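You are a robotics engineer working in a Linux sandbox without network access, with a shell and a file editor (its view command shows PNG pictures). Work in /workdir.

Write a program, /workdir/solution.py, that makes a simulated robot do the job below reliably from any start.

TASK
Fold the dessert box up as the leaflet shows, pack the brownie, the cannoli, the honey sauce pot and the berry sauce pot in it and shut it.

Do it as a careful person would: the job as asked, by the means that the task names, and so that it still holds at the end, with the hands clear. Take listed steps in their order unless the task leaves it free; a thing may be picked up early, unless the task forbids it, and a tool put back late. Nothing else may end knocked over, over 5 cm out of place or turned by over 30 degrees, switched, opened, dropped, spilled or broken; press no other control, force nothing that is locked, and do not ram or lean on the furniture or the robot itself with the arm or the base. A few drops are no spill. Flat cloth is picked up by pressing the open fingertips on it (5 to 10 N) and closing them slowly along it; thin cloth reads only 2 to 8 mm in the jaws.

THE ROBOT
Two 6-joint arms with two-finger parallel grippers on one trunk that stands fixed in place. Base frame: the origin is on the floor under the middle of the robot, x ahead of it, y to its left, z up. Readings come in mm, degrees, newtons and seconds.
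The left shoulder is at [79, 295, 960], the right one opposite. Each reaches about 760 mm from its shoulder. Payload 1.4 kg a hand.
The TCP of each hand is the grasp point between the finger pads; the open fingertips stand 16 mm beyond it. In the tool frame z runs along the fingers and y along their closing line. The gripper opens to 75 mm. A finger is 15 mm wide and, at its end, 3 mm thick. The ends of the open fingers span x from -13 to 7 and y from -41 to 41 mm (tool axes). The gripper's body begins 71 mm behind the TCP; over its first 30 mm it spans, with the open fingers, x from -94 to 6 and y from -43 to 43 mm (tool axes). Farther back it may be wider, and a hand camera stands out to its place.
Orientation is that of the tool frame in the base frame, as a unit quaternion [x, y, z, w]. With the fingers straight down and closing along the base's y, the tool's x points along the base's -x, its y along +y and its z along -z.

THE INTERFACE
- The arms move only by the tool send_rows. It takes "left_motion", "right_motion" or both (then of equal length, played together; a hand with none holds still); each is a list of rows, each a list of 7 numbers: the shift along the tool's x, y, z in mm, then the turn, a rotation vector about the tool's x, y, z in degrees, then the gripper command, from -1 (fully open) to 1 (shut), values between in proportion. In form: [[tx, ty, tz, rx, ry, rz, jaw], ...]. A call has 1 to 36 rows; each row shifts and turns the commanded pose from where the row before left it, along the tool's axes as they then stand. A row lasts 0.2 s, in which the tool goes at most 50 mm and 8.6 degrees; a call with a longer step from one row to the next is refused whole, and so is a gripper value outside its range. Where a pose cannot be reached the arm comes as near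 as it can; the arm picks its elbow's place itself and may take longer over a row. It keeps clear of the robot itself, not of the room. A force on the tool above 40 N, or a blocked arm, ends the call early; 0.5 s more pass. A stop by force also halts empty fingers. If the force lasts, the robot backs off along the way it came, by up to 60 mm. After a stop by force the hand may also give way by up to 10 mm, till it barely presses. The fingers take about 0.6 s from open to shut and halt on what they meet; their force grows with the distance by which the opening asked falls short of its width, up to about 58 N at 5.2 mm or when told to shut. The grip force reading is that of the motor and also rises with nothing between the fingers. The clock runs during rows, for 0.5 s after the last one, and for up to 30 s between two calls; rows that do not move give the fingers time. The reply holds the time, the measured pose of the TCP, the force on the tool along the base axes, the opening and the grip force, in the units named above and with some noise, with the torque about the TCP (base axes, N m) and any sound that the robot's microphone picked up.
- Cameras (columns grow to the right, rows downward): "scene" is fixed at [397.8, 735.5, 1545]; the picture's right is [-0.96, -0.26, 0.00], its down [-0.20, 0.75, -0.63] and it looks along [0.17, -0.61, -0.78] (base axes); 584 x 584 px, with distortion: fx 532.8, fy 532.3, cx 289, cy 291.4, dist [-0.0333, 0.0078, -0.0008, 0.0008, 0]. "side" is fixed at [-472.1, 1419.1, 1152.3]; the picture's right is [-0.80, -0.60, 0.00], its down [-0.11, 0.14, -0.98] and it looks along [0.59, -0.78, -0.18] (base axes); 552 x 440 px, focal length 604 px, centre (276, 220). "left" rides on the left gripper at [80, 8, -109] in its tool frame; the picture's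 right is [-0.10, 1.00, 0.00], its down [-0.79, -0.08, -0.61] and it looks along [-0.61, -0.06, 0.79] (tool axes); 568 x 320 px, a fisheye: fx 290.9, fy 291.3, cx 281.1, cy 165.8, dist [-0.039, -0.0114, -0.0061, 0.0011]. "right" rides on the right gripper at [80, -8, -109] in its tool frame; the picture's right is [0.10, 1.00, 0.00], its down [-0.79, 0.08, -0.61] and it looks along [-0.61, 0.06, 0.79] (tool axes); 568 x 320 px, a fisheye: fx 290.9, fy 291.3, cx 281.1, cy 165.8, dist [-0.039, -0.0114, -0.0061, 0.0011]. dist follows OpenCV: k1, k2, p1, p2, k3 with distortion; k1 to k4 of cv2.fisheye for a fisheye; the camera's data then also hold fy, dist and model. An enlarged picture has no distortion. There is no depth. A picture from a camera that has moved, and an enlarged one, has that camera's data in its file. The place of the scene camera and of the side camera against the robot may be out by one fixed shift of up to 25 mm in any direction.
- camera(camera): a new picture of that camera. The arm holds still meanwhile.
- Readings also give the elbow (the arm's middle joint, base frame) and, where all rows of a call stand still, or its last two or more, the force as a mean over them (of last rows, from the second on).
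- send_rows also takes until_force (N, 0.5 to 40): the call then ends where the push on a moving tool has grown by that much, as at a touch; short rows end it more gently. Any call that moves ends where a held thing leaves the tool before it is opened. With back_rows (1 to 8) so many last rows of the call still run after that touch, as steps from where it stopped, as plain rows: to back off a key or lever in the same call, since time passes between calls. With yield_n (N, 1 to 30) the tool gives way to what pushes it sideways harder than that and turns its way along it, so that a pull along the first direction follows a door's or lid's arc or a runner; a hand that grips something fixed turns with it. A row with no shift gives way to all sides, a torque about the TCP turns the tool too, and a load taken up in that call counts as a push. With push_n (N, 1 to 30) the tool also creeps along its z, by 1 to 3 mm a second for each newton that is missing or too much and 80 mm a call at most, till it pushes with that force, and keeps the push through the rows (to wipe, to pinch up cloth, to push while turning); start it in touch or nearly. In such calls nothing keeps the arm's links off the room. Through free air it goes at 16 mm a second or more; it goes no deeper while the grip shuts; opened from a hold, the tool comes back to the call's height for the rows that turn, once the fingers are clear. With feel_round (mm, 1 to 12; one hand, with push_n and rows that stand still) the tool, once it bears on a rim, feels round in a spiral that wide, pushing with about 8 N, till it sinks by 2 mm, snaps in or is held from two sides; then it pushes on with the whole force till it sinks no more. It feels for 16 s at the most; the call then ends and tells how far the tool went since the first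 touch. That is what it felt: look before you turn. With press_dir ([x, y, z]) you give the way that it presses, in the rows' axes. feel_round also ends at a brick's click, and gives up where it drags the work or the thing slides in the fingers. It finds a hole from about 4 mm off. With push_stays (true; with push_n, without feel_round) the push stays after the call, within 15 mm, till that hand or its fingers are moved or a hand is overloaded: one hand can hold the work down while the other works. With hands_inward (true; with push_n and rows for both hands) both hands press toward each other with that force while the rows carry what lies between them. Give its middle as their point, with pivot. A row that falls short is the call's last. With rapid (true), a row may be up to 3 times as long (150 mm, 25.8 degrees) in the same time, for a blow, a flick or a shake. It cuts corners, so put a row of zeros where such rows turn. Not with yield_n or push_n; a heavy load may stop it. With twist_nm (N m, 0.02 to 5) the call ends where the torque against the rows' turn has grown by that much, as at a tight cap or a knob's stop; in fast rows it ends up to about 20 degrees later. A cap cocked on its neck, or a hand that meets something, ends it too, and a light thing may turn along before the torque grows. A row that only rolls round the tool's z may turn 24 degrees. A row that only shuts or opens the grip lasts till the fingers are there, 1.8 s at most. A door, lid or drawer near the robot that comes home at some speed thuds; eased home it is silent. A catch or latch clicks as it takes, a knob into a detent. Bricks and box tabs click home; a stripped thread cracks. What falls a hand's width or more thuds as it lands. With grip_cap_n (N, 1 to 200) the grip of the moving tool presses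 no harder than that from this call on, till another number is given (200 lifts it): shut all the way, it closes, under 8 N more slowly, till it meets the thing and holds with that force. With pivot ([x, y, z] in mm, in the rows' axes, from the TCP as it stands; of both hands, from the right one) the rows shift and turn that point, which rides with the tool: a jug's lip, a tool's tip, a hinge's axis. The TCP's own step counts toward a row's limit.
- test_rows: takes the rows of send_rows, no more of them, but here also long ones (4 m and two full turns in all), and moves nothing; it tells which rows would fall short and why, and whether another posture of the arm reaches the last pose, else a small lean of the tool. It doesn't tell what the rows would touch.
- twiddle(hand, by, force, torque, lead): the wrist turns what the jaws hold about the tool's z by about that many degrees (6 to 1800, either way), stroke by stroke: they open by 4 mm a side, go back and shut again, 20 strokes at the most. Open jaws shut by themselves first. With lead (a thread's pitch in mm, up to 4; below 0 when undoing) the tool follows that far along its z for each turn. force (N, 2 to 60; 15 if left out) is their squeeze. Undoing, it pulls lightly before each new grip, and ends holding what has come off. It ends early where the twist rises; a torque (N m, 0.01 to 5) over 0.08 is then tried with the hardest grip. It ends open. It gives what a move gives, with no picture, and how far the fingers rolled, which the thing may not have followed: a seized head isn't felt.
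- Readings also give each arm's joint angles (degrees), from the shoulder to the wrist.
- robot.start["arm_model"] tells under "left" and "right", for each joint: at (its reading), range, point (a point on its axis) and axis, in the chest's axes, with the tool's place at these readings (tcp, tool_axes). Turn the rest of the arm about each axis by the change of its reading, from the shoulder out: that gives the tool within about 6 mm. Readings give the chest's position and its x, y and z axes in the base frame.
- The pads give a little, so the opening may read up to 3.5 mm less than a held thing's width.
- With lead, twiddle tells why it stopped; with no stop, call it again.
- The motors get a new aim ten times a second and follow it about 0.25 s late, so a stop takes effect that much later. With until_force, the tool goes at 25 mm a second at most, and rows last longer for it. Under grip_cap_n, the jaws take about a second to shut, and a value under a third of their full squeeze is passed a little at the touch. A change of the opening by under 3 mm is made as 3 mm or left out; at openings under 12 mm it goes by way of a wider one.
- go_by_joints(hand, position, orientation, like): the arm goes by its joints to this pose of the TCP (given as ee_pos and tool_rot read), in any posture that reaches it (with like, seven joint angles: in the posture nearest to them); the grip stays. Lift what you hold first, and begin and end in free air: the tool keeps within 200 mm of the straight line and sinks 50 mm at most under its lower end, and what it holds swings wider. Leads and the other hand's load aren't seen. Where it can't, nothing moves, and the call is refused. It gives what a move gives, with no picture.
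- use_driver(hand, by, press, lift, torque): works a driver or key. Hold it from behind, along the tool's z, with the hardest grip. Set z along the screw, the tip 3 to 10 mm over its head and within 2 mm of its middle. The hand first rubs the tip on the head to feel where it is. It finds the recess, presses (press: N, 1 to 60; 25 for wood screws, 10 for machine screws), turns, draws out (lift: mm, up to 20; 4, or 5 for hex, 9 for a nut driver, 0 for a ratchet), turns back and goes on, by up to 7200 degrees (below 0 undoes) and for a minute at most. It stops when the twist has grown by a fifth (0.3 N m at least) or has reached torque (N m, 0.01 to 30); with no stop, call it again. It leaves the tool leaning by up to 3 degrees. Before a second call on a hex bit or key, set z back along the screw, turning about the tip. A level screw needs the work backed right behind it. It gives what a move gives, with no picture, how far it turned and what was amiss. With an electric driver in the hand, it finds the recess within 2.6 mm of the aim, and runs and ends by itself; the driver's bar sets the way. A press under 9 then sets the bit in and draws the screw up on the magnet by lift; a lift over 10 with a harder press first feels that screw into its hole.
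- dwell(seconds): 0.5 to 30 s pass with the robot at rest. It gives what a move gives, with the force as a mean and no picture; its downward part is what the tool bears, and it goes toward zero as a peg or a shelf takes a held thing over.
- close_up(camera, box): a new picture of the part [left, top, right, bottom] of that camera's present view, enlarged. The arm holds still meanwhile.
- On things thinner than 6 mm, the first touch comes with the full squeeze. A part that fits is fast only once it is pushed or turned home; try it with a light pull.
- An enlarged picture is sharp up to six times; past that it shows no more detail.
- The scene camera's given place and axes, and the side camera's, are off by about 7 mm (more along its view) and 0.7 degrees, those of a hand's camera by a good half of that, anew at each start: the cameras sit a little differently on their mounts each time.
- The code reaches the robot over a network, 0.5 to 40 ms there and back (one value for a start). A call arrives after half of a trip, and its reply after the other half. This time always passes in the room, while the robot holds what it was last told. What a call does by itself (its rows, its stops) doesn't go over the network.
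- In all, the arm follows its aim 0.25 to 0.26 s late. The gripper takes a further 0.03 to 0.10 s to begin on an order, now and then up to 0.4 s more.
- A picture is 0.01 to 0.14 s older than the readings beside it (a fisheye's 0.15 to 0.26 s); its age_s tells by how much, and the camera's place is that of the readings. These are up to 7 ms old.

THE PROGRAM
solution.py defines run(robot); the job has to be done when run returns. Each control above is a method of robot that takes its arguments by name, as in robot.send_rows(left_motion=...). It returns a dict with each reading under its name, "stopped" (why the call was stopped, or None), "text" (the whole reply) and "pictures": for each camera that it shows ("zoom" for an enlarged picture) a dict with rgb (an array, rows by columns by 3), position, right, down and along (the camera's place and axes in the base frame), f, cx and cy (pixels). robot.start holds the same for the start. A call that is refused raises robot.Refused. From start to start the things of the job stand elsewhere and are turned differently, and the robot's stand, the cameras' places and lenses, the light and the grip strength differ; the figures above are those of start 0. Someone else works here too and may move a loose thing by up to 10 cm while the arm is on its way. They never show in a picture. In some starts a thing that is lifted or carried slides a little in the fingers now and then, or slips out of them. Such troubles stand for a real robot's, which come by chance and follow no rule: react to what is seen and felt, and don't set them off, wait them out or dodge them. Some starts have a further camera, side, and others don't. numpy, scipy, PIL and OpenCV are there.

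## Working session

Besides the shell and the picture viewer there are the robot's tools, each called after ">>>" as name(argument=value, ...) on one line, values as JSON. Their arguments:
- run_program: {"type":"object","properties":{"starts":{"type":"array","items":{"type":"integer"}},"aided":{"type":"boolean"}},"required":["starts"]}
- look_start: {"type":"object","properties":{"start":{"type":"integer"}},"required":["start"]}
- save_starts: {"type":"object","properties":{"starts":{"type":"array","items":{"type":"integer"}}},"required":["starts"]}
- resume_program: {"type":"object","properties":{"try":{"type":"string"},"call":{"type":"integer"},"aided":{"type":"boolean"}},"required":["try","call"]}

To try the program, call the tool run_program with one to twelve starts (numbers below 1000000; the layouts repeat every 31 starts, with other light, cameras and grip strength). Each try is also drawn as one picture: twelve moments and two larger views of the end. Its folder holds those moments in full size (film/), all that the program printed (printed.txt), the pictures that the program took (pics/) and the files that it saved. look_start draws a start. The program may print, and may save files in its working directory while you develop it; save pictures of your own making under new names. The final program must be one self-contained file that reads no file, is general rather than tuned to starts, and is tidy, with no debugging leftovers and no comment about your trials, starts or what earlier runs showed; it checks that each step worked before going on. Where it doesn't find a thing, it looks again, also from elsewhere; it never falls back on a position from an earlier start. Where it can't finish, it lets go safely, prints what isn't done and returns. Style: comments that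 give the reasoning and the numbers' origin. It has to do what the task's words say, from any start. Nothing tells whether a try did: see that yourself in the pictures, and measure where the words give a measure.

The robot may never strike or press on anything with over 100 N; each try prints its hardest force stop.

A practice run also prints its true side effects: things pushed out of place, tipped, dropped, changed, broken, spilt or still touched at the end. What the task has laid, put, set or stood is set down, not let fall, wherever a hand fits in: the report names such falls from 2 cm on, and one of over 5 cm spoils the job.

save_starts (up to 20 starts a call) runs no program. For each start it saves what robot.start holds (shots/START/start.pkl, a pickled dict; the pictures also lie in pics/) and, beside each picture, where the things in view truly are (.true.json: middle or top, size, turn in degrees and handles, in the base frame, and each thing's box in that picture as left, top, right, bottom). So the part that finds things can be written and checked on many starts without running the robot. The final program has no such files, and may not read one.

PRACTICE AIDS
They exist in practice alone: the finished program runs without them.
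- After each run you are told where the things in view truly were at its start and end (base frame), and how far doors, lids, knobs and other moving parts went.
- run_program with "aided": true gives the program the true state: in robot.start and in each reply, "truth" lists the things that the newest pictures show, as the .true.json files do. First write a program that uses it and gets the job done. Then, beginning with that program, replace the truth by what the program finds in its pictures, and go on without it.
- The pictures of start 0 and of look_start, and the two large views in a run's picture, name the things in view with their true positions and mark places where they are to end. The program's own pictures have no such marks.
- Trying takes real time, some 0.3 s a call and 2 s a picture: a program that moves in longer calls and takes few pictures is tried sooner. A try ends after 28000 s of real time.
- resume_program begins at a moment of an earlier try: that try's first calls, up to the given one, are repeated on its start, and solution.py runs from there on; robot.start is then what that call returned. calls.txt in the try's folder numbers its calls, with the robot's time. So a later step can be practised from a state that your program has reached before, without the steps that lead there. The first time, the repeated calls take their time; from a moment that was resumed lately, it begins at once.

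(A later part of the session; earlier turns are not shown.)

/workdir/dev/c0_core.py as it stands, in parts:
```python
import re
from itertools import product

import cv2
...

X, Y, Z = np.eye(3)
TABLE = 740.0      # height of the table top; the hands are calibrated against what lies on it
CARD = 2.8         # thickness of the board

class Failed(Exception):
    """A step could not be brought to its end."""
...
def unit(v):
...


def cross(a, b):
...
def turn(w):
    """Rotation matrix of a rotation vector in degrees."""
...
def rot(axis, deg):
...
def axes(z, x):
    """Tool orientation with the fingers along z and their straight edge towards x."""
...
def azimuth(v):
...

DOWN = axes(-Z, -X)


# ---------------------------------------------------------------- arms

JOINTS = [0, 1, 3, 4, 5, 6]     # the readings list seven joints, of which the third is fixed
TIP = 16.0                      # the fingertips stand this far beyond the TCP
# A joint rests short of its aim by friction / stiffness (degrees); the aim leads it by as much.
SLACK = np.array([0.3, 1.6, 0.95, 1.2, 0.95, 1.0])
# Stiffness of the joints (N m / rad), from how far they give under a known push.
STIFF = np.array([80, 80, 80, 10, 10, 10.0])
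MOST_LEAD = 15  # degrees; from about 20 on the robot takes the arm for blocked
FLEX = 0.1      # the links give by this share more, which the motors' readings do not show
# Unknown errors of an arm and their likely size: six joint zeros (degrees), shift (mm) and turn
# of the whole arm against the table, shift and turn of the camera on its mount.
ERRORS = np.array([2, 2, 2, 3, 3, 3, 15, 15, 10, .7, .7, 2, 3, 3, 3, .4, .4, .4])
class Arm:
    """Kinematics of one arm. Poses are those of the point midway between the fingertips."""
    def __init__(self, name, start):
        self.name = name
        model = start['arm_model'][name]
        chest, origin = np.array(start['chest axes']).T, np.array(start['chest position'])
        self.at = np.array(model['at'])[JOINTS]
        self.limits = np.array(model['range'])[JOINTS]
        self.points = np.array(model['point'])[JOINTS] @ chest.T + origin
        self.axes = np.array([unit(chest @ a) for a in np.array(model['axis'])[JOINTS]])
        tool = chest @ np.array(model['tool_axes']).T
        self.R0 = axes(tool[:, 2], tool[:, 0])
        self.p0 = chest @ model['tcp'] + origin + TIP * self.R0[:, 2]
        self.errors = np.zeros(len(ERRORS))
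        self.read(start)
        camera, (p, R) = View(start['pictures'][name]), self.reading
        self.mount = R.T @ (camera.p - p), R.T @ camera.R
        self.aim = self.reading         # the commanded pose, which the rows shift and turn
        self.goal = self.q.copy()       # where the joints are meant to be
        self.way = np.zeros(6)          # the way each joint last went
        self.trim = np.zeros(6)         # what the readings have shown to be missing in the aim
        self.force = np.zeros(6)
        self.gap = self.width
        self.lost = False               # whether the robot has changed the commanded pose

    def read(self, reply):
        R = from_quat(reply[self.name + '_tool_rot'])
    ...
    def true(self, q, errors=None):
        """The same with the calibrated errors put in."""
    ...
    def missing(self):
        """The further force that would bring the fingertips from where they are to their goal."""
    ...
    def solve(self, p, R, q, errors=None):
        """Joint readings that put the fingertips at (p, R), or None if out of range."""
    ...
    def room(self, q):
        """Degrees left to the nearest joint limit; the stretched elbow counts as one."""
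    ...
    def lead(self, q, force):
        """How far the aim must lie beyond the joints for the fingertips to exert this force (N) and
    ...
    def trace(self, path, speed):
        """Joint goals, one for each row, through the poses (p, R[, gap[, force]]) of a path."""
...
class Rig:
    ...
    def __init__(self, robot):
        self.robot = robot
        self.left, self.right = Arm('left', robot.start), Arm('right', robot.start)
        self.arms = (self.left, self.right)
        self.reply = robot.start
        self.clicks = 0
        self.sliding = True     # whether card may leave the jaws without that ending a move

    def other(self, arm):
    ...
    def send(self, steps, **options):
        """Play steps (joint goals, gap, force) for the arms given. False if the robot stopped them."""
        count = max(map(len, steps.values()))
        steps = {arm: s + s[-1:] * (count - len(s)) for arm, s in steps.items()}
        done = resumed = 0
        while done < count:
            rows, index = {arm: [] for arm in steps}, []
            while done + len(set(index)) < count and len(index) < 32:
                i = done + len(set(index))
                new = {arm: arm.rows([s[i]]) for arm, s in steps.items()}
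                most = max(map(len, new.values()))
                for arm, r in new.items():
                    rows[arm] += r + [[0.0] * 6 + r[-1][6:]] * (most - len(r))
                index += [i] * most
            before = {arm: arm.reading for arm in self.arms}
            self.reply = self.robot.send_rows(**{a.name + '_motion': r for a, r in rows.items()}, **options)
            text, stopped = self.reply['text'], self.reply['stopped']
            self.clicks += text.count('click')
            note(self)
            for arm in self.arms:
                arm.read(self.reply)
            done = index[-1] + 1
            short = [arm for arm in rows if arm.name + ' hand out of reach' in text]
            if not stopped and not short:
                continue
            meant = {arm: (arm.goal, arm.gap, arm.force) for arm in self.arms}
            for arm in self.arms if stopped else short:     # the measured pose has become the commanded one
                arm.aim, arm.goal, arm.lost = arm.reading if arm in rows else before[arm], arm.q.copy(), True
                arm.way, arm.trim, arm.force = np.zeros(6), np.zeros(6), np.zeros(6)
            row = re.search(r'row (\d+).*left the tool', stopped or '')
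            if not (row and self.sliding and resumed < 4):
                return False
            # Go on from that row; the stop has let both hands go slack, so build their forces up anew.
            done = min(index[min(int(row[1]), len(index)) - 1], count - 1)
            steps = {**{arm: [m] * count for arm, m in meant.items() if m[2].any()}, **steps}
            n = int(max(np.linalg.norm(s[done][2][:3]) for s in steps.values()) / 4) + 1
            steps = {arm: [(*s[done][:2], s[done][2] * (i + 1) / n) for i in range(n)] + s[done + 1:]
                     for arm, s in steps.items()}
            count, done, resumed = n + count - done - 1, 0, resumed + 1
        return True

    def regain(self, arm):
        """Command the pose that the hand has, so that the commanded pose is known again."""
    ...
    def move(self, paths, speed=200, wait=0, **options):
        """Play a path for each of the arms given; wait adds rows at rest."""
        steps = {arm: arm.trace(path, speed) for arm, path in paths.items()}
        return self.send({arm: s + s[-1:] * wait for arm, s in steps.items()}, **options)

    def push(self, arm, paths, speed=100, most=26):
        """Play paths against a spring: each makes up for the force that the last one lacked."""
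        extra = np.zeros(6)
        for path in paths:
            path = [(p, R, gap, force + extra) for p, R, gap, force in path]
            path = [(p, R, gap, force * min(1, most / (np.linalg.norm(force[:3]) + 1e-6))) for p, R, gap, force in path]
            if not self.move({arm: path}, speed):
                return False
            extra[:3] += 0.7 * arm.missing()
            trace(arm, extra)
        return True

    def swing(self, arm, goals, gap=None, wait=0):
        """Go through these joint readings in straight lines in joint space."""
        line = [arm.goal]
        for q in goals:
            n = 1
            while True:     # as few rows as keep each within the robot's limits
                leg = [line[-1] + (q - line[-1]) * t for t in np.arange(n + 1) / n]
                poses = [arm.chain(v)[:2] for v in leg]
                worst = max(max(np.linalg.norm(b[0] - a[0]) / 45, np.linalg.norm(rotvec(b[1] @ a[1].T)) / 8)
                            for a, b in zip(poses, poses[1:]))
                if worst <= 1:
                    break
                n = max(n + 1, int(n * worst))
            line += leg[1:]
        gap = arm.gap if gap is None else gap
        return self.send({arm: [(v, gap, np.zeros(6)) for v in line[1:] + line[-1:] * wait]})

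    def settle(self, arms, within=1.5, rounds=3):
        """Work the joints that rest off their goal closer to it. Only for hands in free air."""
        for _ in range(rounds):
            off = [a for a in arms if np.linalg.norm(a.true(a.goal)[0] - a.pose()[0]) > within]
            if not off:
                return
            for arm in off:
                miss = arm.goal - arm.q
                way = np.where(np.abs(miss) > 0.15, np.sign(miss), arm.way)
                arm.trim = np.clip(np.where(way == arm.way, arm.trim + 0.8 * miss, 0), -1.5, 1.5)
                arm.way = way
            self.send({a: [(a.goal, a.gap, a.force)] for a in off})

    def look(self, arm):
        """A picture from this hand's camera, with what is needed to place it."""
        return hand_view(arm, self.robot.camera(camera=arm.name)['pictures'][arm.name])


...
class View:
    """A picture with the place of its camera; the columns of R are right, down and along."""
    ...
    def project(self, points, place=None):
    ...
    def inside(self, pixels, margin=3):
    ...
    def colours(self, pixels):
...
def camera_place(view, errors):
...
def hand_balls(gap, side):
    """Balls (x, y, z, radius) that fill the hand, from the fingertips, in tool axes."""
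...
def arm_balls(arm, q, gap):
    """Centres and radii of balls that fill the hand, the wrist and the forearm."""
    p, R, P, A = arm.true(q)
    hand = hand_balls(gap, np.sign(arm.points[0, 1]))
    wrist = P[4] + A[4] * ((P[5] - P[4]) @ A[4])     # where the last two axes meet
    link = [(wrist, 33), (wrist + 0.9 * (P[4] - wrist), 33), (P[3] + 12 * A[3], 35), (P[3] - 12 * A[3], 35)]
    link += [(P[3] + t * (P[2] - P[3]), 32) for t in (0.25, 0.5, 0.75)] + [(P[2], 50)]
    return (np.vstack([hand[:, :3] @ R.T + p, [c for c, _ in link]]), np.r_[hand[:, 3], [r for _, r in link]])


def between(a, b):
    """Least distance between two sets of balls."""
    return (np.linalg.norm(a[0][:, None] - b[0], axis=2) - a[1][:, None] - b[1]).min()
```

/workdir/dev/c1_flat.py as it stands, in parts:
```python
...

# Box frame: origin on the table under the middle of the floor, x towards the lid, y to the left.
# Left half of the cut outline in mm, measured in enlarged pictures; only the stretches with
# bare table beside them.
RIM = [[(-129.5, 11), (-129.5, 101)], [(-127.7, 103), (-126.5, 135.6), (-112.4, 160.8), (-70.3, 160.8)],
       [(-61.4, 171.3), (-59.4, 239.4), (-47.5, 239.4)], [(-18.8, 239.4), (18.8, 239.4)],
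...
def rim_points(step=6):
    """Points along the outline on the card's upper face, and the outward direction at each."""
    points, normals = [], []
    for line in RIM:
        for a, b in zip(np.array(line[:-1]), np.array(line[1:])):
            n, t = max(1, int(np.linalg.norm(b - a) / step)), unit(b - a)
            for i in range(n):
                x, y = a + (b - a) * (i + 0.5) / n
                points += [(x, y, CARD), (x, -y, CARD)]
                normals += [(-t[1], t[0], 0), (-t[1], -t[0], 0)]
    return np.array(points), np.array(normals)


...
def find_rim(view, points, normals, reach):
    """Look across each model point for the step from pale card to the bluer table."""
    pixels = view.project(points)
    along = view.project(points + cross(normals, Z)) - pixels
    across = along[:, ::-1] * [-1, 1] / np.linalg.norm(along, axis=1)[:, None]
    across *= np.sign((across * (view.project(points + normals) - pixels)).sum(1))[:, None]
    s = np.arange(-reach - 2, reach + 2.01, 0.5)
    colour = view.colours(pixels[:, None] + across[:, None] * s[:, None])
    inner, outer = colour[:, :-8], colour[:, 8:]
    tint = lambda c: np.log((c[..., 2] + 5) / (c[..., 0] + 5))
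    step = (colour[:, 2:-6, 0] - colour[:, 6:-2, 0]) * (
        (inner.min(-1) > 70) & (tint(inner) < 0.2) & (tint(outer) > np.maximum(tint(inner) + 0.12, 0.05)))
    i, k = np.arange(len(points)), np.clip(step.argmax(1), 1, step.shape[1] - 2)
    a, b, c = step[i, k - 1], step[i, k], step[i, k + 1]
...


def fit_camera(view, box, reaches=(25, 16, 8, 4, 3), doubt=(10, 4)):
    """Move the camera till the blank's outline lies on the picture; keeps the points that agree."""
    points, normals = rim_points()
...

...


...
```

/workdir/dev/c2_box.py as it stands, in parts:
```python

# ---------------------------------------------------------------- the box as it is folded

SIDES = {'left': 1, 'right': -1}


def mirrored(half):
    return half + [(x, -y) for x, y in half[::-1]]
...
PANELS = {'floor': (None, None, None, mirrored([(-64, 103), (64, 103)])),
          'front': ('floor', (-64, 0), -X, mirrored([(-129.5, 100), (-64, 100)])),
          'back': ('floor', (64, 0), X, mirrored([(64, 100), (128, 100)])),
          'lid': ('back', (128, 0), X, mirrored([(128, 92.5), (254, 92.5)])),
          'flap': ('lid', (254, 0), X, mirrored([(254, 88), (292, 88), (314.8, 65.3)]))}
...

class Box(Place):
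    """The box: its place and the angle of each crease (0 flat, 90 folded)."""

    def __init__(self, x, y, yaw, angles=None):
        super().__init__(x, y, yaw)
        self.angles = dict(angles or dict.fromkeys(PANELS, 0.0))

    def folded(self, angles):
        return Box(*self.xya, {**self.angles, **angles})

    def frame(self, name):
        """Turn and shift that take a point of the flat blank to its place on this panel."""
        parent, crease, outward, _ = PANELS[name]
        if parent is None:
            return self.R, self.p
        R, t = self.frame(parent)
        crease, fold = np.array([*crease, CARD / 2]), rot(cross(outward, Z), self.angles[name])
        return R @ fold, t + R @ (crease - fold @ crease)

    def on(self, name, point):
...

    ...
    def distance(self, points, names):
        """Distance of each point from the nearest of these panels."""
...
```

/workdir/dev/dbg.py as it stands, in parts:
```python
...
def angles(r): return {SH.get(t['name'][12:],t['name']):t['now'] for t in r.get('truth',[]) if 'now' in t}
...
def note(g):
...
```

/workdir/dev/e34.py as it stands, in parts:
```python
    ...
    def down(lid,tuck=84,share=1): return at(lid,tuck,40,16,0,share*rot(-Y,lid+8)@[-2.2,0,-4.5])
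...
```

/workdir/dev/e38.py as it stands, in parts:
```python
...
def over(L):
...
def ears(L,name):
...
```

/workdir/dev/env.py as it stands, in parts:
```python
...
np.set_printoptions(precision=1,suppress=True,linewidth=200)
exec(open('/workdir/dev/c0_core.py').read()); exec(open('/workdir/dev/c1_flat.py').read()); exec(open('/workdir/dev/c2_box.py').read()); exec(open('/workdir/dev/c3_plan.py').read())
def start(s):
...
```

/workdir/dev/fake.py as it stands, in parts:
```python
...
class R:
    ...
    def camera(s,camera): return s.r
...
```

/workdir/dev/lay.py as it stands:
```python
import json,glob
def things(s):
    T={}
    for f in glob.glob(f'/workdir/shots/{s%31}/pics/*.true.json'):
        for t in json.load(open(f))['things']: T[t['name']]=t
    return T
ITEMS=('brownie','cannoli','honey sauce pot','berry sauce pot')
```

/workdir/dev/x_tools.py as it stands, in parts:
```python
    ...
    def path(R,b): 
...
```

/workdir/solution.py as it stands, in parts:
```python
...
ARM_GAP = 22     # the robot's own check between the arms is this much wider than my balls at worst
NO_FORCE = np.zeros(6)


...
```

```bash
cd /workdir; mkdir -p dev/old; cp dev/c[0-3]_*.py dev/dbg.py dev/x_tools.py dev/fake.py dev/env.py dev/old/; mv dev/e[0-9]*.py dev/an*.py dev/x_tools.py dev/old/
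cd dev; python3 - <<'E'
s=open('c0_core.py').read()
def rep(a,b):
    global s
    assert s.count(a)==1,a
    s=s.replace(a,b)
rep('''import re
from itertools import product
''','''"""Fold the dessert box, pack it and shut it.

Lengths are in mm, angles in degrees and forces in N. The arms are soft and their readings some
degrees off, so they are first calibrated against the flat blank, and forces are made by aiming
beyond the goal. The box is too light to stay put: one hand holds it while the other folds, and
it is slid to wherever both reach best. After each fold, a model of the box is fitted to the
pictures, and a fold that has not taken is made again.
"""
import re
from collections import namedtuple
from functools import partial
from itertools import product
''')
rep('''DOWN = axes(-Z, -X)
''','''DOWN = axes(-Z, -X)


def leaning(towards, tilt, roll=0):
    """Tool orientation whose fingers point down and by `tilt` to this azimuth; unrolled, the
    camera is on the side that the fingers point away from."""
    return rot(Z, towards) @ rot(Y, -tilt) @ rot(Z, roll) @ DOWN


def astride(out, tilt, side, along=0):
    """Tool orientation whose jaws close in the upright plane through `out`. The fingers point
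    down, by `tilt` against `out` and by `along` out of that plane; `side` is that of the camera."""
    axis = cross(Z, out)
    return rot(axis, tilt) @ rot(out, along) @ axes(-Z, side * axis)
''')
rep('''FLEX = 0.1  ''','''NO_FORCE = np.zeros(6)
FLEX = 0.1  ''')
rep('''        self.lost = False               # whether the robot has changed the commanded pose
''','''        self.lost = False               # whether the robot has changed the commanded pose
        self.load = np.zeros((0, 4))    # balls that fill what the hand carries
''')
rep('''        self.clicks = 0
        self.sliding = True     # whether card may leave the jaws without that ending a move
''','''        self.clicks = 0
''')
rep('''for the arms given. False if the robot stopped them."""''','''for the arms given."""''')
rep('''            note(self)
''','')
rep('''            if not (row and self.sliding and resumed < 4):
                return False
            # Go on from that row; the stop has let both hands go slack, so build their forces up anew.
''','''            if not row or resumed > 3 or any(len(arm.load) for arm in rows):
                raise Failed(stopped or 'out of reach')
            # Card that slides out of the jaws is no fault. Go on from that row; the stop has let
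            # both hands go slack, so build their forces up anew.
''')
rep('''resumed + 1
        return True
''','''resumed + 1
''')
rep('''        return self.send({arm: s + s[-1:] * wait for arm, s in steps.items()}, **options)
''','''        self.send({arm: s + s[-1:] * wait for arm, s in steps.items()}, **options)

    def dwell(self, seconds):
        self.reply = self.robot.dwell(seconds=seconds)
        for arm in self.arms:
            arm.read(self.reply)
''')
rep('''            if not self.move({arm: path}, speed):
                return False
            extra[:3] += 0.7 * arm.missing()
            trace(arm, extra)
        return True
''','''            self.move({arm: path}, speed)
            extra[:3] += 0.7 * arm.missing()
''')
rep('''        return self.send({arm: [(v, gap, np.zeros(6)) for v in line[1:] + line[-1:] * wait]})''','''        self.send({arm: [(v, gap, NO_FORCE) for v in line[1:] + line[-1:] * wait]})''')
i=s.index('    def settle('); j=s.index('    def look(')
s=s[:i]+'''    def settle(self, arm, within=2):
        """Work the joints that rest off their goal closer to it. Only for a hand in free air."""
        for _ in range(3):
            if np.linalg.norm(arm.true(arm.goal)[0] - arm.pose()[0]) < within:
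                return
            miss = arm.goal - arm.q
            way = np.where(np.abs(miss) > 0.15, np.sign(miss), arm.way)
            arm.trim = np.clip(np.where(way == arm.way, arm.trim + 0.8 * miss, 0), -1.5, 1.5)
            arm.way = way
            self.send({arm: [(arm.goal, arm.gap, arm.force)]})

    def let_go(self, arm, gap, back=70):
        """Open the jaws, creeping back meanwhile so that they come off the card, and draw away."""
        p, R = arm.true(arm.goal)[:2]
        self.move({arm: [(p - d * R[:, 2], R, gap) for d in (1, 2, 3, 4, back)]}, 150)

'''+s[j:]
rep('''    hand = hand_balls(gap, np.sign(arm.points[0, 1]))
''','''    hand = np.vstack([hand_balls(gap, arm.side), arm.load])
''')
rep('''        self.name = name
''','''        self.name, self.side = name, SIDES[name]
''')
rep('''X, Y, Z = np.eye(3)
''','''X, Y, Z = np.eye(3)
SIDES = {'left': 1, 'right': -1}
''')
i=s.index('\n\ndef between('); s=s[:i]
open('c0_core.py','w').write(s)

s=open('c2_box.py').read()
rep('''SIDES = {'left': 1, 'right': -1}


''','''# Box frame: origin on the table under the middle of the floor, x towards the lid, y to the left.
# All measures of the blank are taken from enlarged pictures of it.

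''')
rep("# ---------------------------------------------------------------- the box as it is folded","# ---------------------------------------------------------------- the box")
rep('''class Box(Place):
    """The box: its place and the angle of each crease (0 flat, 90 folded)."""

    def __init__(self, x, y, yaw, angles=None):
        super().__init__(x, y, yaw)
        self.angles = dict(angles or dict.fromkeys(PANELS, 0.0))

    def folded(self, angles):
        return Box(*self.xya, {**self.angles, **angles})

    def frame(self, name):
        """Turn and shift that take a point of the flat blank to its place on this panel."""
        parent, crease, outward, _ = PANELS[name]
        if parent is None:
            return self.R, self.p
        R, t = self.frame(parent)
        crease, fold = np.array([*crease, CARD / 2]), rot(cross(outward, Z), self.angles[name])
        return R @ fold, t + R @ (crease - fold @ crease)
''','''class Box:
    """The box: its place on the table and the angle of each crease (0 flat, 90 folded)."""

    def __init__(self, place, angles=None):
        self.place = np.array(place, float)     # x, y, yaw
        self.p, self.R = np.array([*place[:2], TABLE]), rot(Z, place[2])
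        self.angles = dict(angles or dict.fromkeys(PANELS, 0.0))
        self.frames = {'floor': (self.R, self.p)}

    def __call__(self, points):
        return np.asarray(points, float) @ self.R.T + self.p

    def local(self, points):
        return (np.asarray(points, float) - self.p) @ self.R

    def at(self, place):
        return Box(place, self.angles)

    def folded(self, angles):
        return Box(self.place, {**self.angles, **angles})

    def frame(self, name):
        """Turn and shift that take a point of the flat blank to its place on this panel."""
        if name not in self.frames:
            parent, crease, outward, _ = PANELS[name]
            R, t = self.frame(parent)
            crease, fold = np.array([*crease, CARD / 2]), rot(cross(outward, Z), self.angles[name])
            self.frames[name] = R @ fold, t + R @ (crease - fold @ crease)
        return self.frames[name]

    def outline(self):
        """The corners of all panels and points between them."""
        return np.vstack([self.on(name, EDGES[name][0]) for name in PANELS])
''')
rep('''class Box:''','''def edge_points(line, step):
    """Evenly spread points along a line of corners, and the direction to the left of it at each."""
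    points, normals = [], []
    for a, b in zip(np.array(line[:-1], float), np.array(line[1:], float)):
        n, t = max(1, int(np.linalg.norm(b - a) / step)), unit(b - a)
        points += [(*a + (b - a) * (i + 0.5) / n, CARD / 2) for i in range(n)]
        normals += [(-t[1], t[0], 0)] * n
    return np.array(points), np.array(normals)


EDGES = {name: edge_points(outline + outline[:1], 10) for name, (*_, outline) in PANELS.items()}


class Box:''')
open('c1_box.py','w').write(s)
E
rm c2_box.py; mv c1_flat.py old/c1_flat_b.py
cat > c2_flat.py <<'E'


# ---------------------------------------------------------------- seeing the flat blank and the table

# Left half of the blank's cut outline; only the stretches with bare table beside them.
RIM = [[(-129.5, 11), (-129.5, 101)], [(-127.7, 103), (-126.5, 135.6), (-112.4, 160.8), (-70.3, 160.8)],
       [(-61.4, 171.3), (-59.4, 239.4), (-47.5, 239.4)], [(-18.8, 239.4), (18.8, 239.4)],
       [(47.5, 239.4), (59.4, 239.4), (61.4, 171.3)],
       [(70.3, 160.8), (112.4, 160.8), (126.5, 135.6), (127.7, 107)],
       [(139.6, 111.9), (151.5, 125.7), (168.3, 138.6), (185.1, 148), (226.7, 148), (249, 94)],
       [(256.4, 88.1), (292, 88.1)], [(314.8, 65.3), (314.8, 0)]]
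CELL = 4        # side of a cell of the table's map
GRID = np.stack([*np.mgrid[100:1000:CELL, -700:900:CELL], np.full((900 // CELL, 1600 // CELL), TABLE)], -1)


def rim_points(box):
    """Points along the outline on the card's upper face, and the outward direction at each."""
    points, normals = (np.vstack(v) for v in zip(*(edge_points(line, 6) for line in RIM)))
    points, normals = (np.vstack([v, v * [1, -1, 1]]) for v in (points + CARD / 2 * Z, normals))
    return box(points), normals @ box.R.T


def tint(colour):
    """How much bluer than red a colour is. The table has about 0.38 more of it than the card, in
    light and shade and whatever the camera's colour cast."""
    return np.log((colour[..., 2] + 5) / (colour[..., 0] + 5))


def sort_colours(colour, card_tint):
    """Which colours are those of the table, and which those of the card."""
    red, green, blue = np.moveaxis(colour, -1, 0)
    bluer, greener = tint(colour) - card_tint, np.log((green + 5) / np.sqrt((red + 5) * (blue + 5)))
    plain = (green > 55) & (np.abs(greener) < 0.13)
    return plain & (bluer > 0.18), plain & (np.abs(bluer + 0.03) < 0.16)


def from_above(view):
    """The picture as it falls on the cells of the table's map; black where it does not."""
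    pixels = view.project(GRID)
    ahead = (GRID - view.p) @ view.R[:, 2] > 0.4 * np.linalg.norm(GRID - view.p, axis=2)
    return view.colours(pixels) * (view.inside(pixels) & ahead)[..., None]


def covered(box):
    """The cells of the table's map that lie under the box."""
    mask = np.zeros(GRID.shape[:2], np.uint8)
    for name, (*_, outline) in PANELS.items():
        corners = box.on(name, [(x, y, 0) for x, y in outline])
        cv2.fillPoly(mask, [np.int32((corners - GRID[0, 0])[:, 1::-1] / CELL * 16)], 1, shift=4)
    return mask


def find_blank(view):
    """The place where the blank's shape has most card inside it and most table round it."""
    colour = from_above(view)
    blue = tint(colour)[(colour[..., 1] > 90) & (tint(colour) > 0.12)]
    if len(blue) < 500:
        return None
    table, card = sort_colours(colour, np.median(blue) - 0.38)
    evidence, best = card.astype(np.float32) - table, (0, None)
    i, j, half = 112, 200, 90       # a cell in the middle of the map, and the blank's reach from it
    for yaw in range(-180, 180, 3):
        shape = covered(Box((*GRID[i, j, :2], yaw)))[i - half:i + half + 1, j - half:j + half + 1]
        pattern = 3.0 * shape - 2.0 * cv2.dilate(shape, np.ones((13, 13), np.uint8))
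        fit = cv2.filter2D(evidence, -1, pattern.astype(np.float32), borderType=cv2.BORDER_CONSTANT)
        if fit.max() > best[0]:
            best = fit.max(), Box((*GRID.reshape(-1, 3)[fit.argmax(), :2], yaw))
    return best[1]


def find_rim(view, points, normals, reach):
    """Look across each model point for the step from pale card to the bluer table."""
    pixels = view.project(points)
    along = view.project(points + cross(normals, Z)) - pixels
    across = along[:, ::-1] * [-1, 1] / np.linalg.norm(along, axis=1)[:, None]
    across *= np.sign((across * (view.project(points + normals) - pixels)).sum(1))[:, None]
    s = np.arange(-reach - 2, reach + 2.01, 0.5)
    colour = view.colours(pixels[:, None] + across[:, None] * s[:, None])
    inner, outer = colour[:, :-8], colour[:, 8:]
    step = (colour[:, 2:-6, 0] - colour[:, 6:-2, 0]) * (
        (inner.min(-1) > 70) & (tint(inner) < 0.2) & (tint(outer) > np.maximum(tint(inner) + 0.12, 0.05)))
    i, k = np.arange(len(points)), np.clip(step.argmax(1), 1, step.shape[1] - 2)
    a, b, c = step[i, k - 1], step[i, k], step[i, k + 1]
    fine = np.where((a > 0) & (c > 0), 0.25 * (a - c) / (a - 2 * b + c - 1e-6), 0)
    found = pixels + across * (s[4:-4][k] + np.clip(fine, -0.5, 0.5))[:, None]
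    return found, across, (b > 15) & view.inside(pixels, 4)


def fit_camera(view, box, reaches=(25, 16, 8, 4, 3), doubt=(10, 4)):
    """Move the camera till the blank's outline lies on the picture; keeps the points that agree."""
    points, normals = rim_points(box)
    p0, R0, x = view.p, view.R, np.zeros(6)
    for reach in reaches:
        found, across, ok = find_rim(view, points, normals, reach)

        def misses(x):
            pixels = view.project(points[ok], (p0 + x[:3], turn(x[3:]) @ R0))
            return np.r_[((pixels - found[ok]) * across[ok]).sum(1), x / np.repeat(doubt, 3)]
        fit = least_squares(misses, x, loss='cauchy', f_scale=max(0.5, reach / 5))
        x = fit.x
        view.p, view.R = p0 + x[:3], turn(x[3:]) @ R0
    seen = ok.sum()
    ok[ok] = np.abs(fit.fun[:-6]) < 1
    if ok.sum() < max(40, 0.8 * seen):
        view.p, view.R = p0, R0
        return False
    view.rim = box.local(points[ok]), found[ok], across[ok]
    view.card_tint = np.median(tint(view.colours(found[ok] - 5 * across[ok])))
    return True


def calibrate(arm, views, box):
    """Find the arm's errors from its pictures of the blank; returns what is left, in pixels."""
    def misses(errors):
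        out = [errors / ERRORS]
        for view in views:
            points, found, across = view.rim
            miss = ((view.project(box(points), camera_place(view, errors)) - found) * across).sum(1)
            out.append(miss * np.sqrt(12 / len(miss)))     # play in the joints: a picture is worth 12 points
        return np.concatenate(out)
    fit = least_squares(misses, arm.errors, x_scale=ERRORS)
    arm.errors = fit.x
    return np.sqrt((fit.fun[len(ERRORS):] ** 2).sum() / 12 / len(views))


class Table:
    """Where the table is bare, and where its near edge runs."""

    def __init__(self, blue, box):
        blue = cv2.morphologyEx(blue.astype(np.uint8), cv2.MORPH_OPEN, np.ones((3, 3), np.uint8))
        near = np.abs(GRID[0, :, 1] - box.p[1]) < 450
        self.edge = np.percentile(GRID[blue[:, near & blue.any(0)].argmax(0), 0, 0], 25)
        free = blue | cv2.dilate(covered(box), np.ones((5, 5), np.uint8)) | (GRID[..., 0] < self.edge + 12)
        # Specks that are too small to be things are glare.
        taken = cv2.morphologyEx(1 - free.astype(np.uint8), cv2.MORPH_OPEN, np.ones((5, 5), np.uint8))
        self.field = CELL * (cv2.distanceTransform(1 - taken, cv2.DIST_L2, 5) - cv2.distanceTransform(taken, cv2.DIST_L2, 5))

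    def clearance(self, points):
        """Distance of points from the other things. These count as high as the board (14) at their
        rim, and as the board with its load (38) from 15 mm farther in."""
        beside = map_coordinates(self.field, ((points - GRID[0, 0])[:, :2] / CELL).T, order=1, mode='nearest')
        steps = [(beside + inset, points[:, 2] - TABLE - height) for inset, height in ((0, 14), (15, 38))]
        return np.min([np.where(up > 0, np.hypot(np.maximum(d, 0), up), d) for d, up in steps], 0)

    def room_for(self, box):
        """Clearance of the box from the other things; its floor may jut 15 mm over the edge."""
        corners = box([(x, y, 0) for x, y in PANELS['floor'][3]])
        return min(self.clearance(box.outline()).min(), corners[:, 0].min() - self.edge + 35)
E
cat > c3_plan.py <<'E'


# ---------------------------------------------------------------- planning

ARM_GAP = 22    # the robot's own check between the arms is this much wider than my balls at worst
AMPLE = 20      # more clearance than this counts no more
Plan = namedtuple('Plan', 'score option sweep')


class Sweep:
    """All the balls of an arm along its way, given as (joint readings, gap, force) steps."""

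    def __init__(self, arm, steps):
        def balls(poses):
            each = [arm_balls(arm, *pose) for pose in poses]
            return np.vstack([b[0] for b in each]), np.concatenate([b[1] for b in each])
        self.arm, self.steps = arm, steps
        real = [step[:2] for step in steps]
        aimed = [(q + arm.lead(q, force), gap) for q, gap, force in steps if force.any()]
        self.centres, self.radii = balls(real)
        self.claimed = balls(real + aimed) if aimed else (self.centres, self.radii)     # the robot checks the aims
        self.room = min(arm.room(q) for q, _ in real + aimed)

    def to_arm(self, other):
        (a, r), (b, s) = self.claimed, other.claimed
        return (cdist(a, b) - r[:, None] - s).min() - ARM_GAP

    def to_box(self, box, panels=PANELS, thicker=0):
        """Clearance from these panels; balls up to radius `thicker` (the fingers' ends) may touch."""
        use = self.radii > thicker
        return (box.distance(self.centres[use], panels) - self.radii[use]).min()

    def to_room(self, table, above=0):
        """Clearance of the hand's body from the table top, and of all from the things on it and
        from the robot's own shelf (x under 160, z from 800 to 865)."""
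        x, _, z = self.centres.T
        shelf = np.hypot(np.maximum(x - 160, 0), np.maximum(np.abs(z - 832) - 33, 0)) - 17
        top = np.where((self.radii > 9) | (above > 0), z - TABLE - above - 5, np.inf)
        things = table.clearance(self.centres) + 5 if table else np.inf
        return (np.minimum(np.minimum(shelf, top), things) - self.radii).min()


def resting(arm):
    return Sweep(arm, [(arm.goal, arm.gap, arm.force)])


def together(*plans):
    """Several plans of one arm as one."""
    score = min(plan.score for plan in plans)
    if score == -np.inf:
        return Plan(score, None, None)
    steps = [step for plan in plans for step in plan.sweep.steps]
    return Plan(score, [plan.option for plan in plans], Sweep(plans[0].sweep.arm, steps))


def reach(arm, p, R):
    """Joint readings for a pose, or None."""
    away = p - arm.points[0]
    for roll in (50, -50):
        seed = np.array([0, 30, 85, 60, 90, roll], float)
        seed[0] = arm.at[0] + np.sign(arm.axes[0, 2]) * (azimuth(away) - azimuth(arm.points[3] - arm.points[0]))
        q = arm.solve(p, R, seed)
        if q is not None:
            return q


def follow(arm, path, q=None):
    """Steps (joint readings, gap, force) at the poses of a path, or None where one is out of reach."""
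    steps = []
    for p, R, gap, force in path:
        q = reach(arm, p, R) if q is None else arm.solve(p, R, q)
        if q is None:
            return None
        steps.append((q, gap, force))
    return steps


def ends(parts):
    return [part[-1] for part in parts]


def drawn_back(step, by):
    """The same step of a path, farther back along the fingers."""
    p, R, gap, _ = step
    return p - by * R[:, 2], R, gap, NO_FORCE


def parked(arm):
    """A pose out of the other arm's way and out of the view of the box."""
    return np.array([270, arm.side * 430, TABLE + 200]), rot(Z, arm.side * 20) @ DOWN


class Planner(Rig):
    """Chooses postures, ways through the air and places for the box."""

    def __init__(self, robot):
        super().__init__(robot)
        self.box = self.table = self.grip = None

    def choose(self, arm, options, path, beside=None, box=None, panels=PANELS):
        """The best of these (price, option) pairs: its path keeps farthest from the joints' limits,
        the room, the other arm (`beside`) and these panels. A score of 0 means just clear."""
        best = Plan(-np.inf, None, None)
        for price, option in sorted(options, key=lambda pair: pair[0]):
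            if AMPLE - price <= best.score:
                break
            steps = follow(arm, path(option))
            if steps is None:
                continue
            sweep = Sweep(arm, steps)
            score = min(AMPLE, 2 * (sweep.room - 6), sweep.to_room(self.table))
            if beside and score - price > best.score:
                score = min(score, sweep.to_arm(beside))
            if box and score - price > best.score:
                score = min(score, sweep.to_box(box, panels, 4) + 10)
            if score - price > best.score:
                best = Plan(score - price, option, sweep)
        return best

    def site(self, liked, shapes, rate):
        """The best place for the box, near the liked one, and the option that `rate` gave there.
        The box must have room in each of these shapes. It stays where it is if that will do."""
        stride = np.array([15, 20, 6])
        places = np.array([self.box.place] + [liked + stride * v for v in product(range(-4, 7), range(-6, 10), range(-5, 6))])
        price = 0.7 * np.linalg.norm((places - liked) / stride, axis=1)
        price[0] = -6
        hope, enough = np.full(len(places), 12.0), 12.0
        best, rated = (-np.inf, None, None), 0
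        while rated < 60:
            i = (hope - price).argmax()
            if hope[i] - price[i] <= best[0] + 1:
                break
            score, option = min(self.table.room_for(shape.at(places[i])) for shape in shapes) - 10, None
            steep = 25
            if score - price[i] > best[0] + 1 and score > -12:
                reached, option = rate(self.box.at(places[i]))
                steep = steep if score < reached else 8
                score, rated = min(score, enough, max(reached, -30)), rated + 1
                if reached > -30 and score - price[i] > best[0]:
                    best = score - price[i], places[i], option
            # A place is hardly much better than its neighbour, which spares rating most of them.
            hope = np.minimum(hope, score + steep * np.linalg.norm((places - places[i]) / stride, axis=1))
            hope[i] = -np.inf
        if best[1] is None:
            raise Failed('no place for the box is in reach')
        return best[1:]

    def route(self, place):
        """The box on its way to a place: straight there, or in a bow that keeps it off the other things."""
        def way(bow):
            return [self.box.at(self.box.place + t * (place - self.box.place) + 4 * t * (1 - t) * bow)
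                    for t in np.linspace(0, 1, 9)]

        def merit(bow):
            return min(15, *map(self.table.room_for, way(bow)[1:-1])) - 0.03 * np.linalg.norm(bow)
        bows = [np.array(v) for v in product((0, -25, 25), (0, 30, 60), (0, -10, 10))]
        return way(bows[0] if merit(bows[0]) == 15 else max(bows, key=merit))

    def travel(self, arm, pose, gap=None):
        """Bring a hand through free air to a pose, round the box and the other arm."""
        gap = (pose[2] if len(pose) > 2 else arm.gap) if gap is None else gap
        q, idle = reach(arm, *pose[:2]), self.other(arm)
        if q is None:
            raise Failed('the %s arm does not reach %s' % (arm.name, np.round(pose[0])))
        busy = idle.force.any() or self.grip and self.grip.arm is idle
        if not busy and Sweep(arm, [(q, gap, NO_FORCE)]).to_arm(resting(idle)) < 10:
            self.park(idle)
        other = resting(idle)
        if arm.lost:
            self.regain(arm)

        def clearance(q):
            sweep = Sweep(arm, [(q, g, NO_FORCE) for g in {arm.gap, gap}])
            return min(sweep.to_arm(other) + 15, sweep.to_box(self.box), sweep.to_room(self.table, 20) + 15)
        nodes = [arm.goal, q, reach(arm, *parked(arm))]
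        for end in nodes[:2]:
            p, R = arm.true(end)[:2]
            home, aside = unit((arm.points[0] - p) * [1, 1, 0]), arm.side * Y
            for shift in (-70 * R[:, 2], 70 * Z, 150 * Z, 100 * Z + 90 * home, 190 * Z + 90 * home,
                          100 * Z + 130 * aside, 130 * aside + 60 * home):
                nodes.append(arm.solve(p + shift, R, end))
        nodes = [n for n in nodes if n is not None]
        slack = [min(25, clearance(n)) for n in nodes[:2]] + [25] * len(nodes)
        length = cdist(*[np.array(nodes) * [8, 7, 5, 3, 3, 2]] * 2)     # roughly mm at the hand
        cost, checked = length + 30, set()
        while True:     # shortest route; its legs are looked at only when they are wanted
            before = dijkstra(cost, indices=1, return_predecessors=True)[1]
            route = [0]
            while route[-1] != 1:
                route.append(before[route[-1]])
            legs = [leg for leg in zip(route, route[1:]) if leg not in checked]
            if not legs:
                break
            for i, j in legs:
                t = np.linspace(0, 1, int(length[i, j] / 25) + 3)[1:-1]
                wanted = np.minimum(22, np.interp(t, [0, 0.3, 0.7, 1], [slack[i], 22, 22, slack[j]])) - 3
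                line = nodes[i] + t[:, None] * (nodes[j] - nodes[i])
                short = max(w - clearance(v) for w, v in zip(wanted, line))
                cost[i, j] = cost[j, i] = length[i, j] + 30 + 100 * max(short, 0)
                checked |= {(i, j), (j, i)}
        self.swing(arm, [nodes[i] for i in route[1:]], gap)

    def park(self, arm):
        if np.linalg.norm(arm.true(arm.goal)[0] - parked(arm)[0]) > 5:
            self.travel(arm, parked(arm))
E
cat > c4_paths.py <<'E'


# ---------------------------------------------------------------- the paths of the fingers

# A crease yields from about 14 degrees on, at 0.1 (ears) to 0.3 N m (walls, lid). Held for 5 s or
# more, it springs back to about 0.55 of the angle, so a right angle takes bending to 160.
# Most paths come in parts, between which the readings are looked at. Points and forces are in
# the box frame; an option is a choice of posture that does not change what the card feels.

class Grip:
    """A pinch on the front wall, or on the finished right wall, by which the box is held and slid."""

    def __init__(self, arm, wall, side, along, at, height=30):
        self.arm, self.wall, self.side, self.along, self.at, self.height = arm, wall, side, along, at, height

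    def pose(self, box, angle=90, press=0, lift=0):
        """With the front wall at `angle`; `lift` raises this wall, tipping the box on its far edge."""
        force = -press * Z
        if self.wall == 'front':
            W = rot(Y, angle - 90)
            R = W @ rot(X, self.along) @ astride(-X, 0, self.side)
            p = np.array([-64, self.at, CARD / 2]) + W @ (self.height * Z)
            return box.pose(p + [128 - np.sqrt(128 ** 2 - lift ** 2), 0, lift], R, 0, None, force)
        # The moment moves the centre of pressure 60 mm in, or the left side would stand free.
        W, foot = rot(X, lift / 8), np.array([0, -104, 0])
        p = foot + W @ (np.array([self.at, -100, self.height]) - foot)
        R = W @ rot(Y, -self.along) @ astride(-Y, 0, -1)
        return box(p), box.R @ R, 0, np.r_[box.R @ force, box.R @ (-60 * press * X)]

    def approach(self, box):
        """Above the wall, astride it, and shut. A wall that leans out is taken more upright than it
        stands, so that the lower finger scoops it up."""
        angle = box.angles['front'] if self.wall == 'front' else 90
        shut = self.pose(box, min(90, angle + 24))
        p = self.pose(box, min(90, angle + 8))[0] if angle < 70 else self.pose(box, min(90, angle))[0]
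        around = p, shut[1], 50 if angle < 70 else 38, NO_FORCE
        return [drawn_back(around, 65), around, shut]

    def locate(self, box):
        """The box where the hand says that it is."""
        p, R = self.arm.pose()
        normal = box.R[:, 0 if self.wall == 'front' else 1]
        felt = R[:, 1] * np.sign(R[:, 1] @ normal)
        yaw = box.place[2] + (azimuth(felt) - azimuth(normal) + 180) % 360 - 180
        if self.wall == 'front':
            box = box.folded({'front': 90 - np.degrees(np.arcsin(felt[2]))})
        shift = p - self.pose(box.at((0, 0, yaw)), box.angles['front'])[0]
        return box.at((*shift[:2], yaw))


def grips(arm, wall):
    """Pinches that lean the hand away from the other one; the front wall's middle has a notch."""
    if wall == 'right':
        return [(abs(a - 35) / 10 + abs(x + 20) / 20, Grip(arm, wall, -1, a, x, 33))
                for a in (25, 35, 45) for x in (-15, -25, -35)]
    return [(abs(a - 25) / 10 + abs(y - 35) / 10, Grip(arm, wall, k, -arm.side * a, arm.side * y, 33))
            for k in (1, -1) for a in (0, 15, 25, 35, -15) for y in (35, 50, 65)]


def stroke(box, out, option, thumb, angle, gap, press=0, jaw=None):
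    """One finger, the thumb, stands by a crease, and the other beyond the flat panel's edge. As the
    hand rolls about the thumb by `angle`, that finger takes the edge up with it."""
    return box.pose(thumb, astride(out, -angle, *option), gap, -out, -press * Z, jaw)


def stroke_path(box, out, thumb, top, option):
    at = partial(stroke, box, out, option)
    return [at(thumb + 45 * Z, -3, 75), at(thumb, -3, 75, 20), at(thumb, top, 60, 20)]


def swing_parts(box, option):
    """Pinch the raised tuck flap and swing it up and over: lid and back wall follow as one plate."""
    def at(plate, flap, force=0, gap=0, shift=0):
        p = np.array([64 + shift, 40, CARD / 2]) + rot(-Y, plate) @ (189.5 * X) + rot(-Y, flap) @ (22 * X)
        return box.pose(p, astride(X, 90 - flap, *option), gap, None, rot(-Y, plate) @ (force * Z))
    now = box.angles['back']
    around = at(now, np.interp(now, [0, 20, 95], [90, 100, 148]), gap=66, shift=8)
    up = [at(a, np.interp(a, [0, 20, 95], [90, 100, 148]), 1.6) for a in (10, 20, 35, 50, 65, 80, 95) if a > now]
    return [[drawn_back(around, 60)], [around], [at(now, np.interp(now, [0, 20, 95], [90, 100, 148]))], up,
            [at(80, 140, 1), at(65, 128), at(52, 116)]]


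def over_parts(box, option):
    """The leading finger of the open hand pushes that plate upright by its top, then slides down to
    the back wall and bends it over. The wall trails the finger's goal or leads it by the play of the joints."""
    side, along, tilt = option
    R, hinge, now = rot(X, along) @ astride(X, tilt, side), np.array([64, 40, CARD / 2]), box.angles['back']

    def at(angle, radius, force=0, out=0, up=0):
        return box.pose(hinge + rot(-Y, angle) @ [radius, 0, -4 - out] + up * Z, R, 75, -X, rot(-Y, angle) @ (force * Z))

    def top(angle, force=0, out=0, up=-22):
        return box.pose(hinge + rot(-Y, angle) @ (190 * X) + [9 + out, 0, up], R, 75, -X, -force * X)
    start = min(now + 4, 88)
    return [[top(start, 0, 27, 70)], [top(start, 0, 27, -15)],
            [top(a, 1.5) for a in (60, 75, 90) if a > start] + [at(100, 150, 2), at(106, 100, 3)],
            [at(112, 56, 5)], [at(126, 54, 6)], [at(140, 54, 7)], [at(155, 54, 9)], [at(155, 54, 9)],
            [at(135, 54, 4), at(110, 54, 1), at(95, 54, 0, 15), at(90, 60, 0, 35, 70)]]


def hold_path(box, option):
    """Press the card on the table with the shut fingers; partly along them, as the wrist is weak across them."""
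    point, towards, tilt, roll = option
    point, R = np.array([*point, CARD]), leaning(towards, tilt, roll)
    return [box.pose(point + 45 * Z, R, 0), box.pose(point, R, 0, None, 18 * unit(0.4 * R[:, 2] - 0.6 * Z))]


def ear_parts(box, arm, wall, option):
    """The shut fingers push an ear in, to 135 degrees: it comes to rest at about 82."""
    side, end, ear = arm.side, 1 if wall == 'back' else -1, '%s %s ear' % (arm.name, wall)
    first, last, tilt, roll, last_roll = option

    def at(angle, force, out=0):
        bent, t = box.folded({ear: angle, wall: min(box.angles[wall], 90)} if angle > 0 else {ear: angle}), np.clip(angle / 110, 0, 1)
        p = box.local(bent.on(ear, [end * 90, side * (136 if angle > 30 else 143), -5 - out]))
        R = leaning(side * (first + t * (last - first)), tilt, side * (roll + t * (last_roll - roll)))
        return box.pose(p, R, 0, None, box.R.T @ bent.frame(ear)[0] @ (force * Z))
    now = min(box.angles[ear], 0)
    return [[drawn_back(at(now, 0, 20), 55)], [at(now, 0, 20), at(now, 0)],
            [at(25, 2), at(55, 2.5), at(85, 2.5), at(110, 2.5), at(135, 3)], [at(100, 1), at(70, 0), at(60, 0, 25)]]


def sweep_parts(box, arm, option):
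    """The shut fingers go under the side flap, lift it by its end and bend it over the ears. They
    follow the curve that the three creases take by themselves, or the flap would slide off them."""
    out, side = arm.side * Y, arm.side

    def at(z, y):
        return box.pose([-15, side * y, z], astride(out, 50, *option), 0)

    def on(outer, inner, tilt, radius=57, force=2.0):
        """On the inner wall; both angles are from the table."""
        W, V = rot(cross(out, Z), outer), rot(cross(out, Z), inner)
        p = np.array([-15, side * 103, CARD / 2]) + W @ (65 * out) + V @ (radius * out - 4 * Z)
        return box.pose(p, astride(out, tilt, *option), 0, None, V @ (force * Z))
    return [[at(30, 275)], [at(13, 262), at(11, 226)], [on(12, 17, 50, force=1)], [on(30, 36, 50, force=1.3)],
            [on(52, 58, 50, force=1), on(72, 83, 50, force=1.5)], [on(90, 112, 50), on(90, 135, 48, 54)],
            [on(90, 165, 42, 52, 2.5)], [on(90, 197, 36, 50, 3)],
            [on(88, 160, 42, 52, 1), on(70, 125, 46, 54, 0), at(125, 160), at(150, 200)]]


def roll_parts(box, arm, option):
    """The leading finger of the open hand rolls the inner wall over the ears and down, while the
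    trailing one keeps the outer wall upright; then the jaws shut on the double wall."""
    out, side, (along, first_along, x) = arm.side * Y, arm.side, option
    outer, top, inner = (box.angles[arm.name + ' ' + part] for part in ('outer', 'top', 'inner'))

    def on(outer, inner, tilt, gap=75, force=0.0, off=0, up=0):
        W, V = rot(cross(out, Z), outer), rot(cross(out, Z), inner)
        p = np.array([x, side * 103, CARD / 2 + up]) + W @ (65 * out) + V @ (52 * out - (6 + off) * Z)
        R = rot(Y, -np.interp(tilt, [0, 40], [along, first_along])) @ astride(out, tilt, side)
        return box.pose(p, R, gap, -out, V @ (force * Z))

    def at(z, tilt, gap, inward, down, t=1.0, jaw=None):
        """By the trailing finger. The hand lies flatter as it sinks, to bring its palm over the fold."""
        R = rot(Y, -along - t * (42 - along)) @ astride(out, tilt, side)
        return box.pose([x + t * (36 - x), side * 105, z], R, gap, out, [0, -side * inward, -down], jaw)
    now = outer + top + inner
    return [[on(outer, now, 40, off=22, up=30)], [on(outer, now, 40, off=12)],
            [on(max(68, outer), min(now + 28, 150), 40, force=1.5), on(86, 160, 38, force=2)], [on(90, 184, 24, 70, 2.5)],
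            [at(55, 3, 58, 6, 2, 0), at(48, 0, 56, 6, 5, 0.2), at(42, -2, 52, 6, 6, 0.4), at(33, -3, 46, 6, 5, 0.7),
             at(22, -4, 38, 5, 3), at(16, -4, 32, 4, 1)],
            [at(15, -4, 20, 2, -1), at(15, -1, 9, 1, -3, jaw=0)]]


def palm(box, arm, y, force, tilt, gap, up=0):
    """With the fingers astride the double wall at y, the edge of the hand's body presses on its top."""
    R = rot(Y, -48) @ astride(arm.side * Y, tilt, arm.side)
    edge, force = R @ [6, 0, -87], force * unit(0.45 * R[:, 2] - 0.55 * Z)
    tips = np.array([40, arm.side * y - 0.5 * edge[1], 69 + up - edge[2]])
    return box(tips), box.R @ R, gap, np.r_[box.R @ force, box.R @ cross(edge, force)]


def wing_parts(box, arm, option):
    """The far finger brings a wing round to the front, and the jaws pinch it flat on the lid: it
    comes to rest at about 102. The lid gives forward by 12 degrees on the way."""
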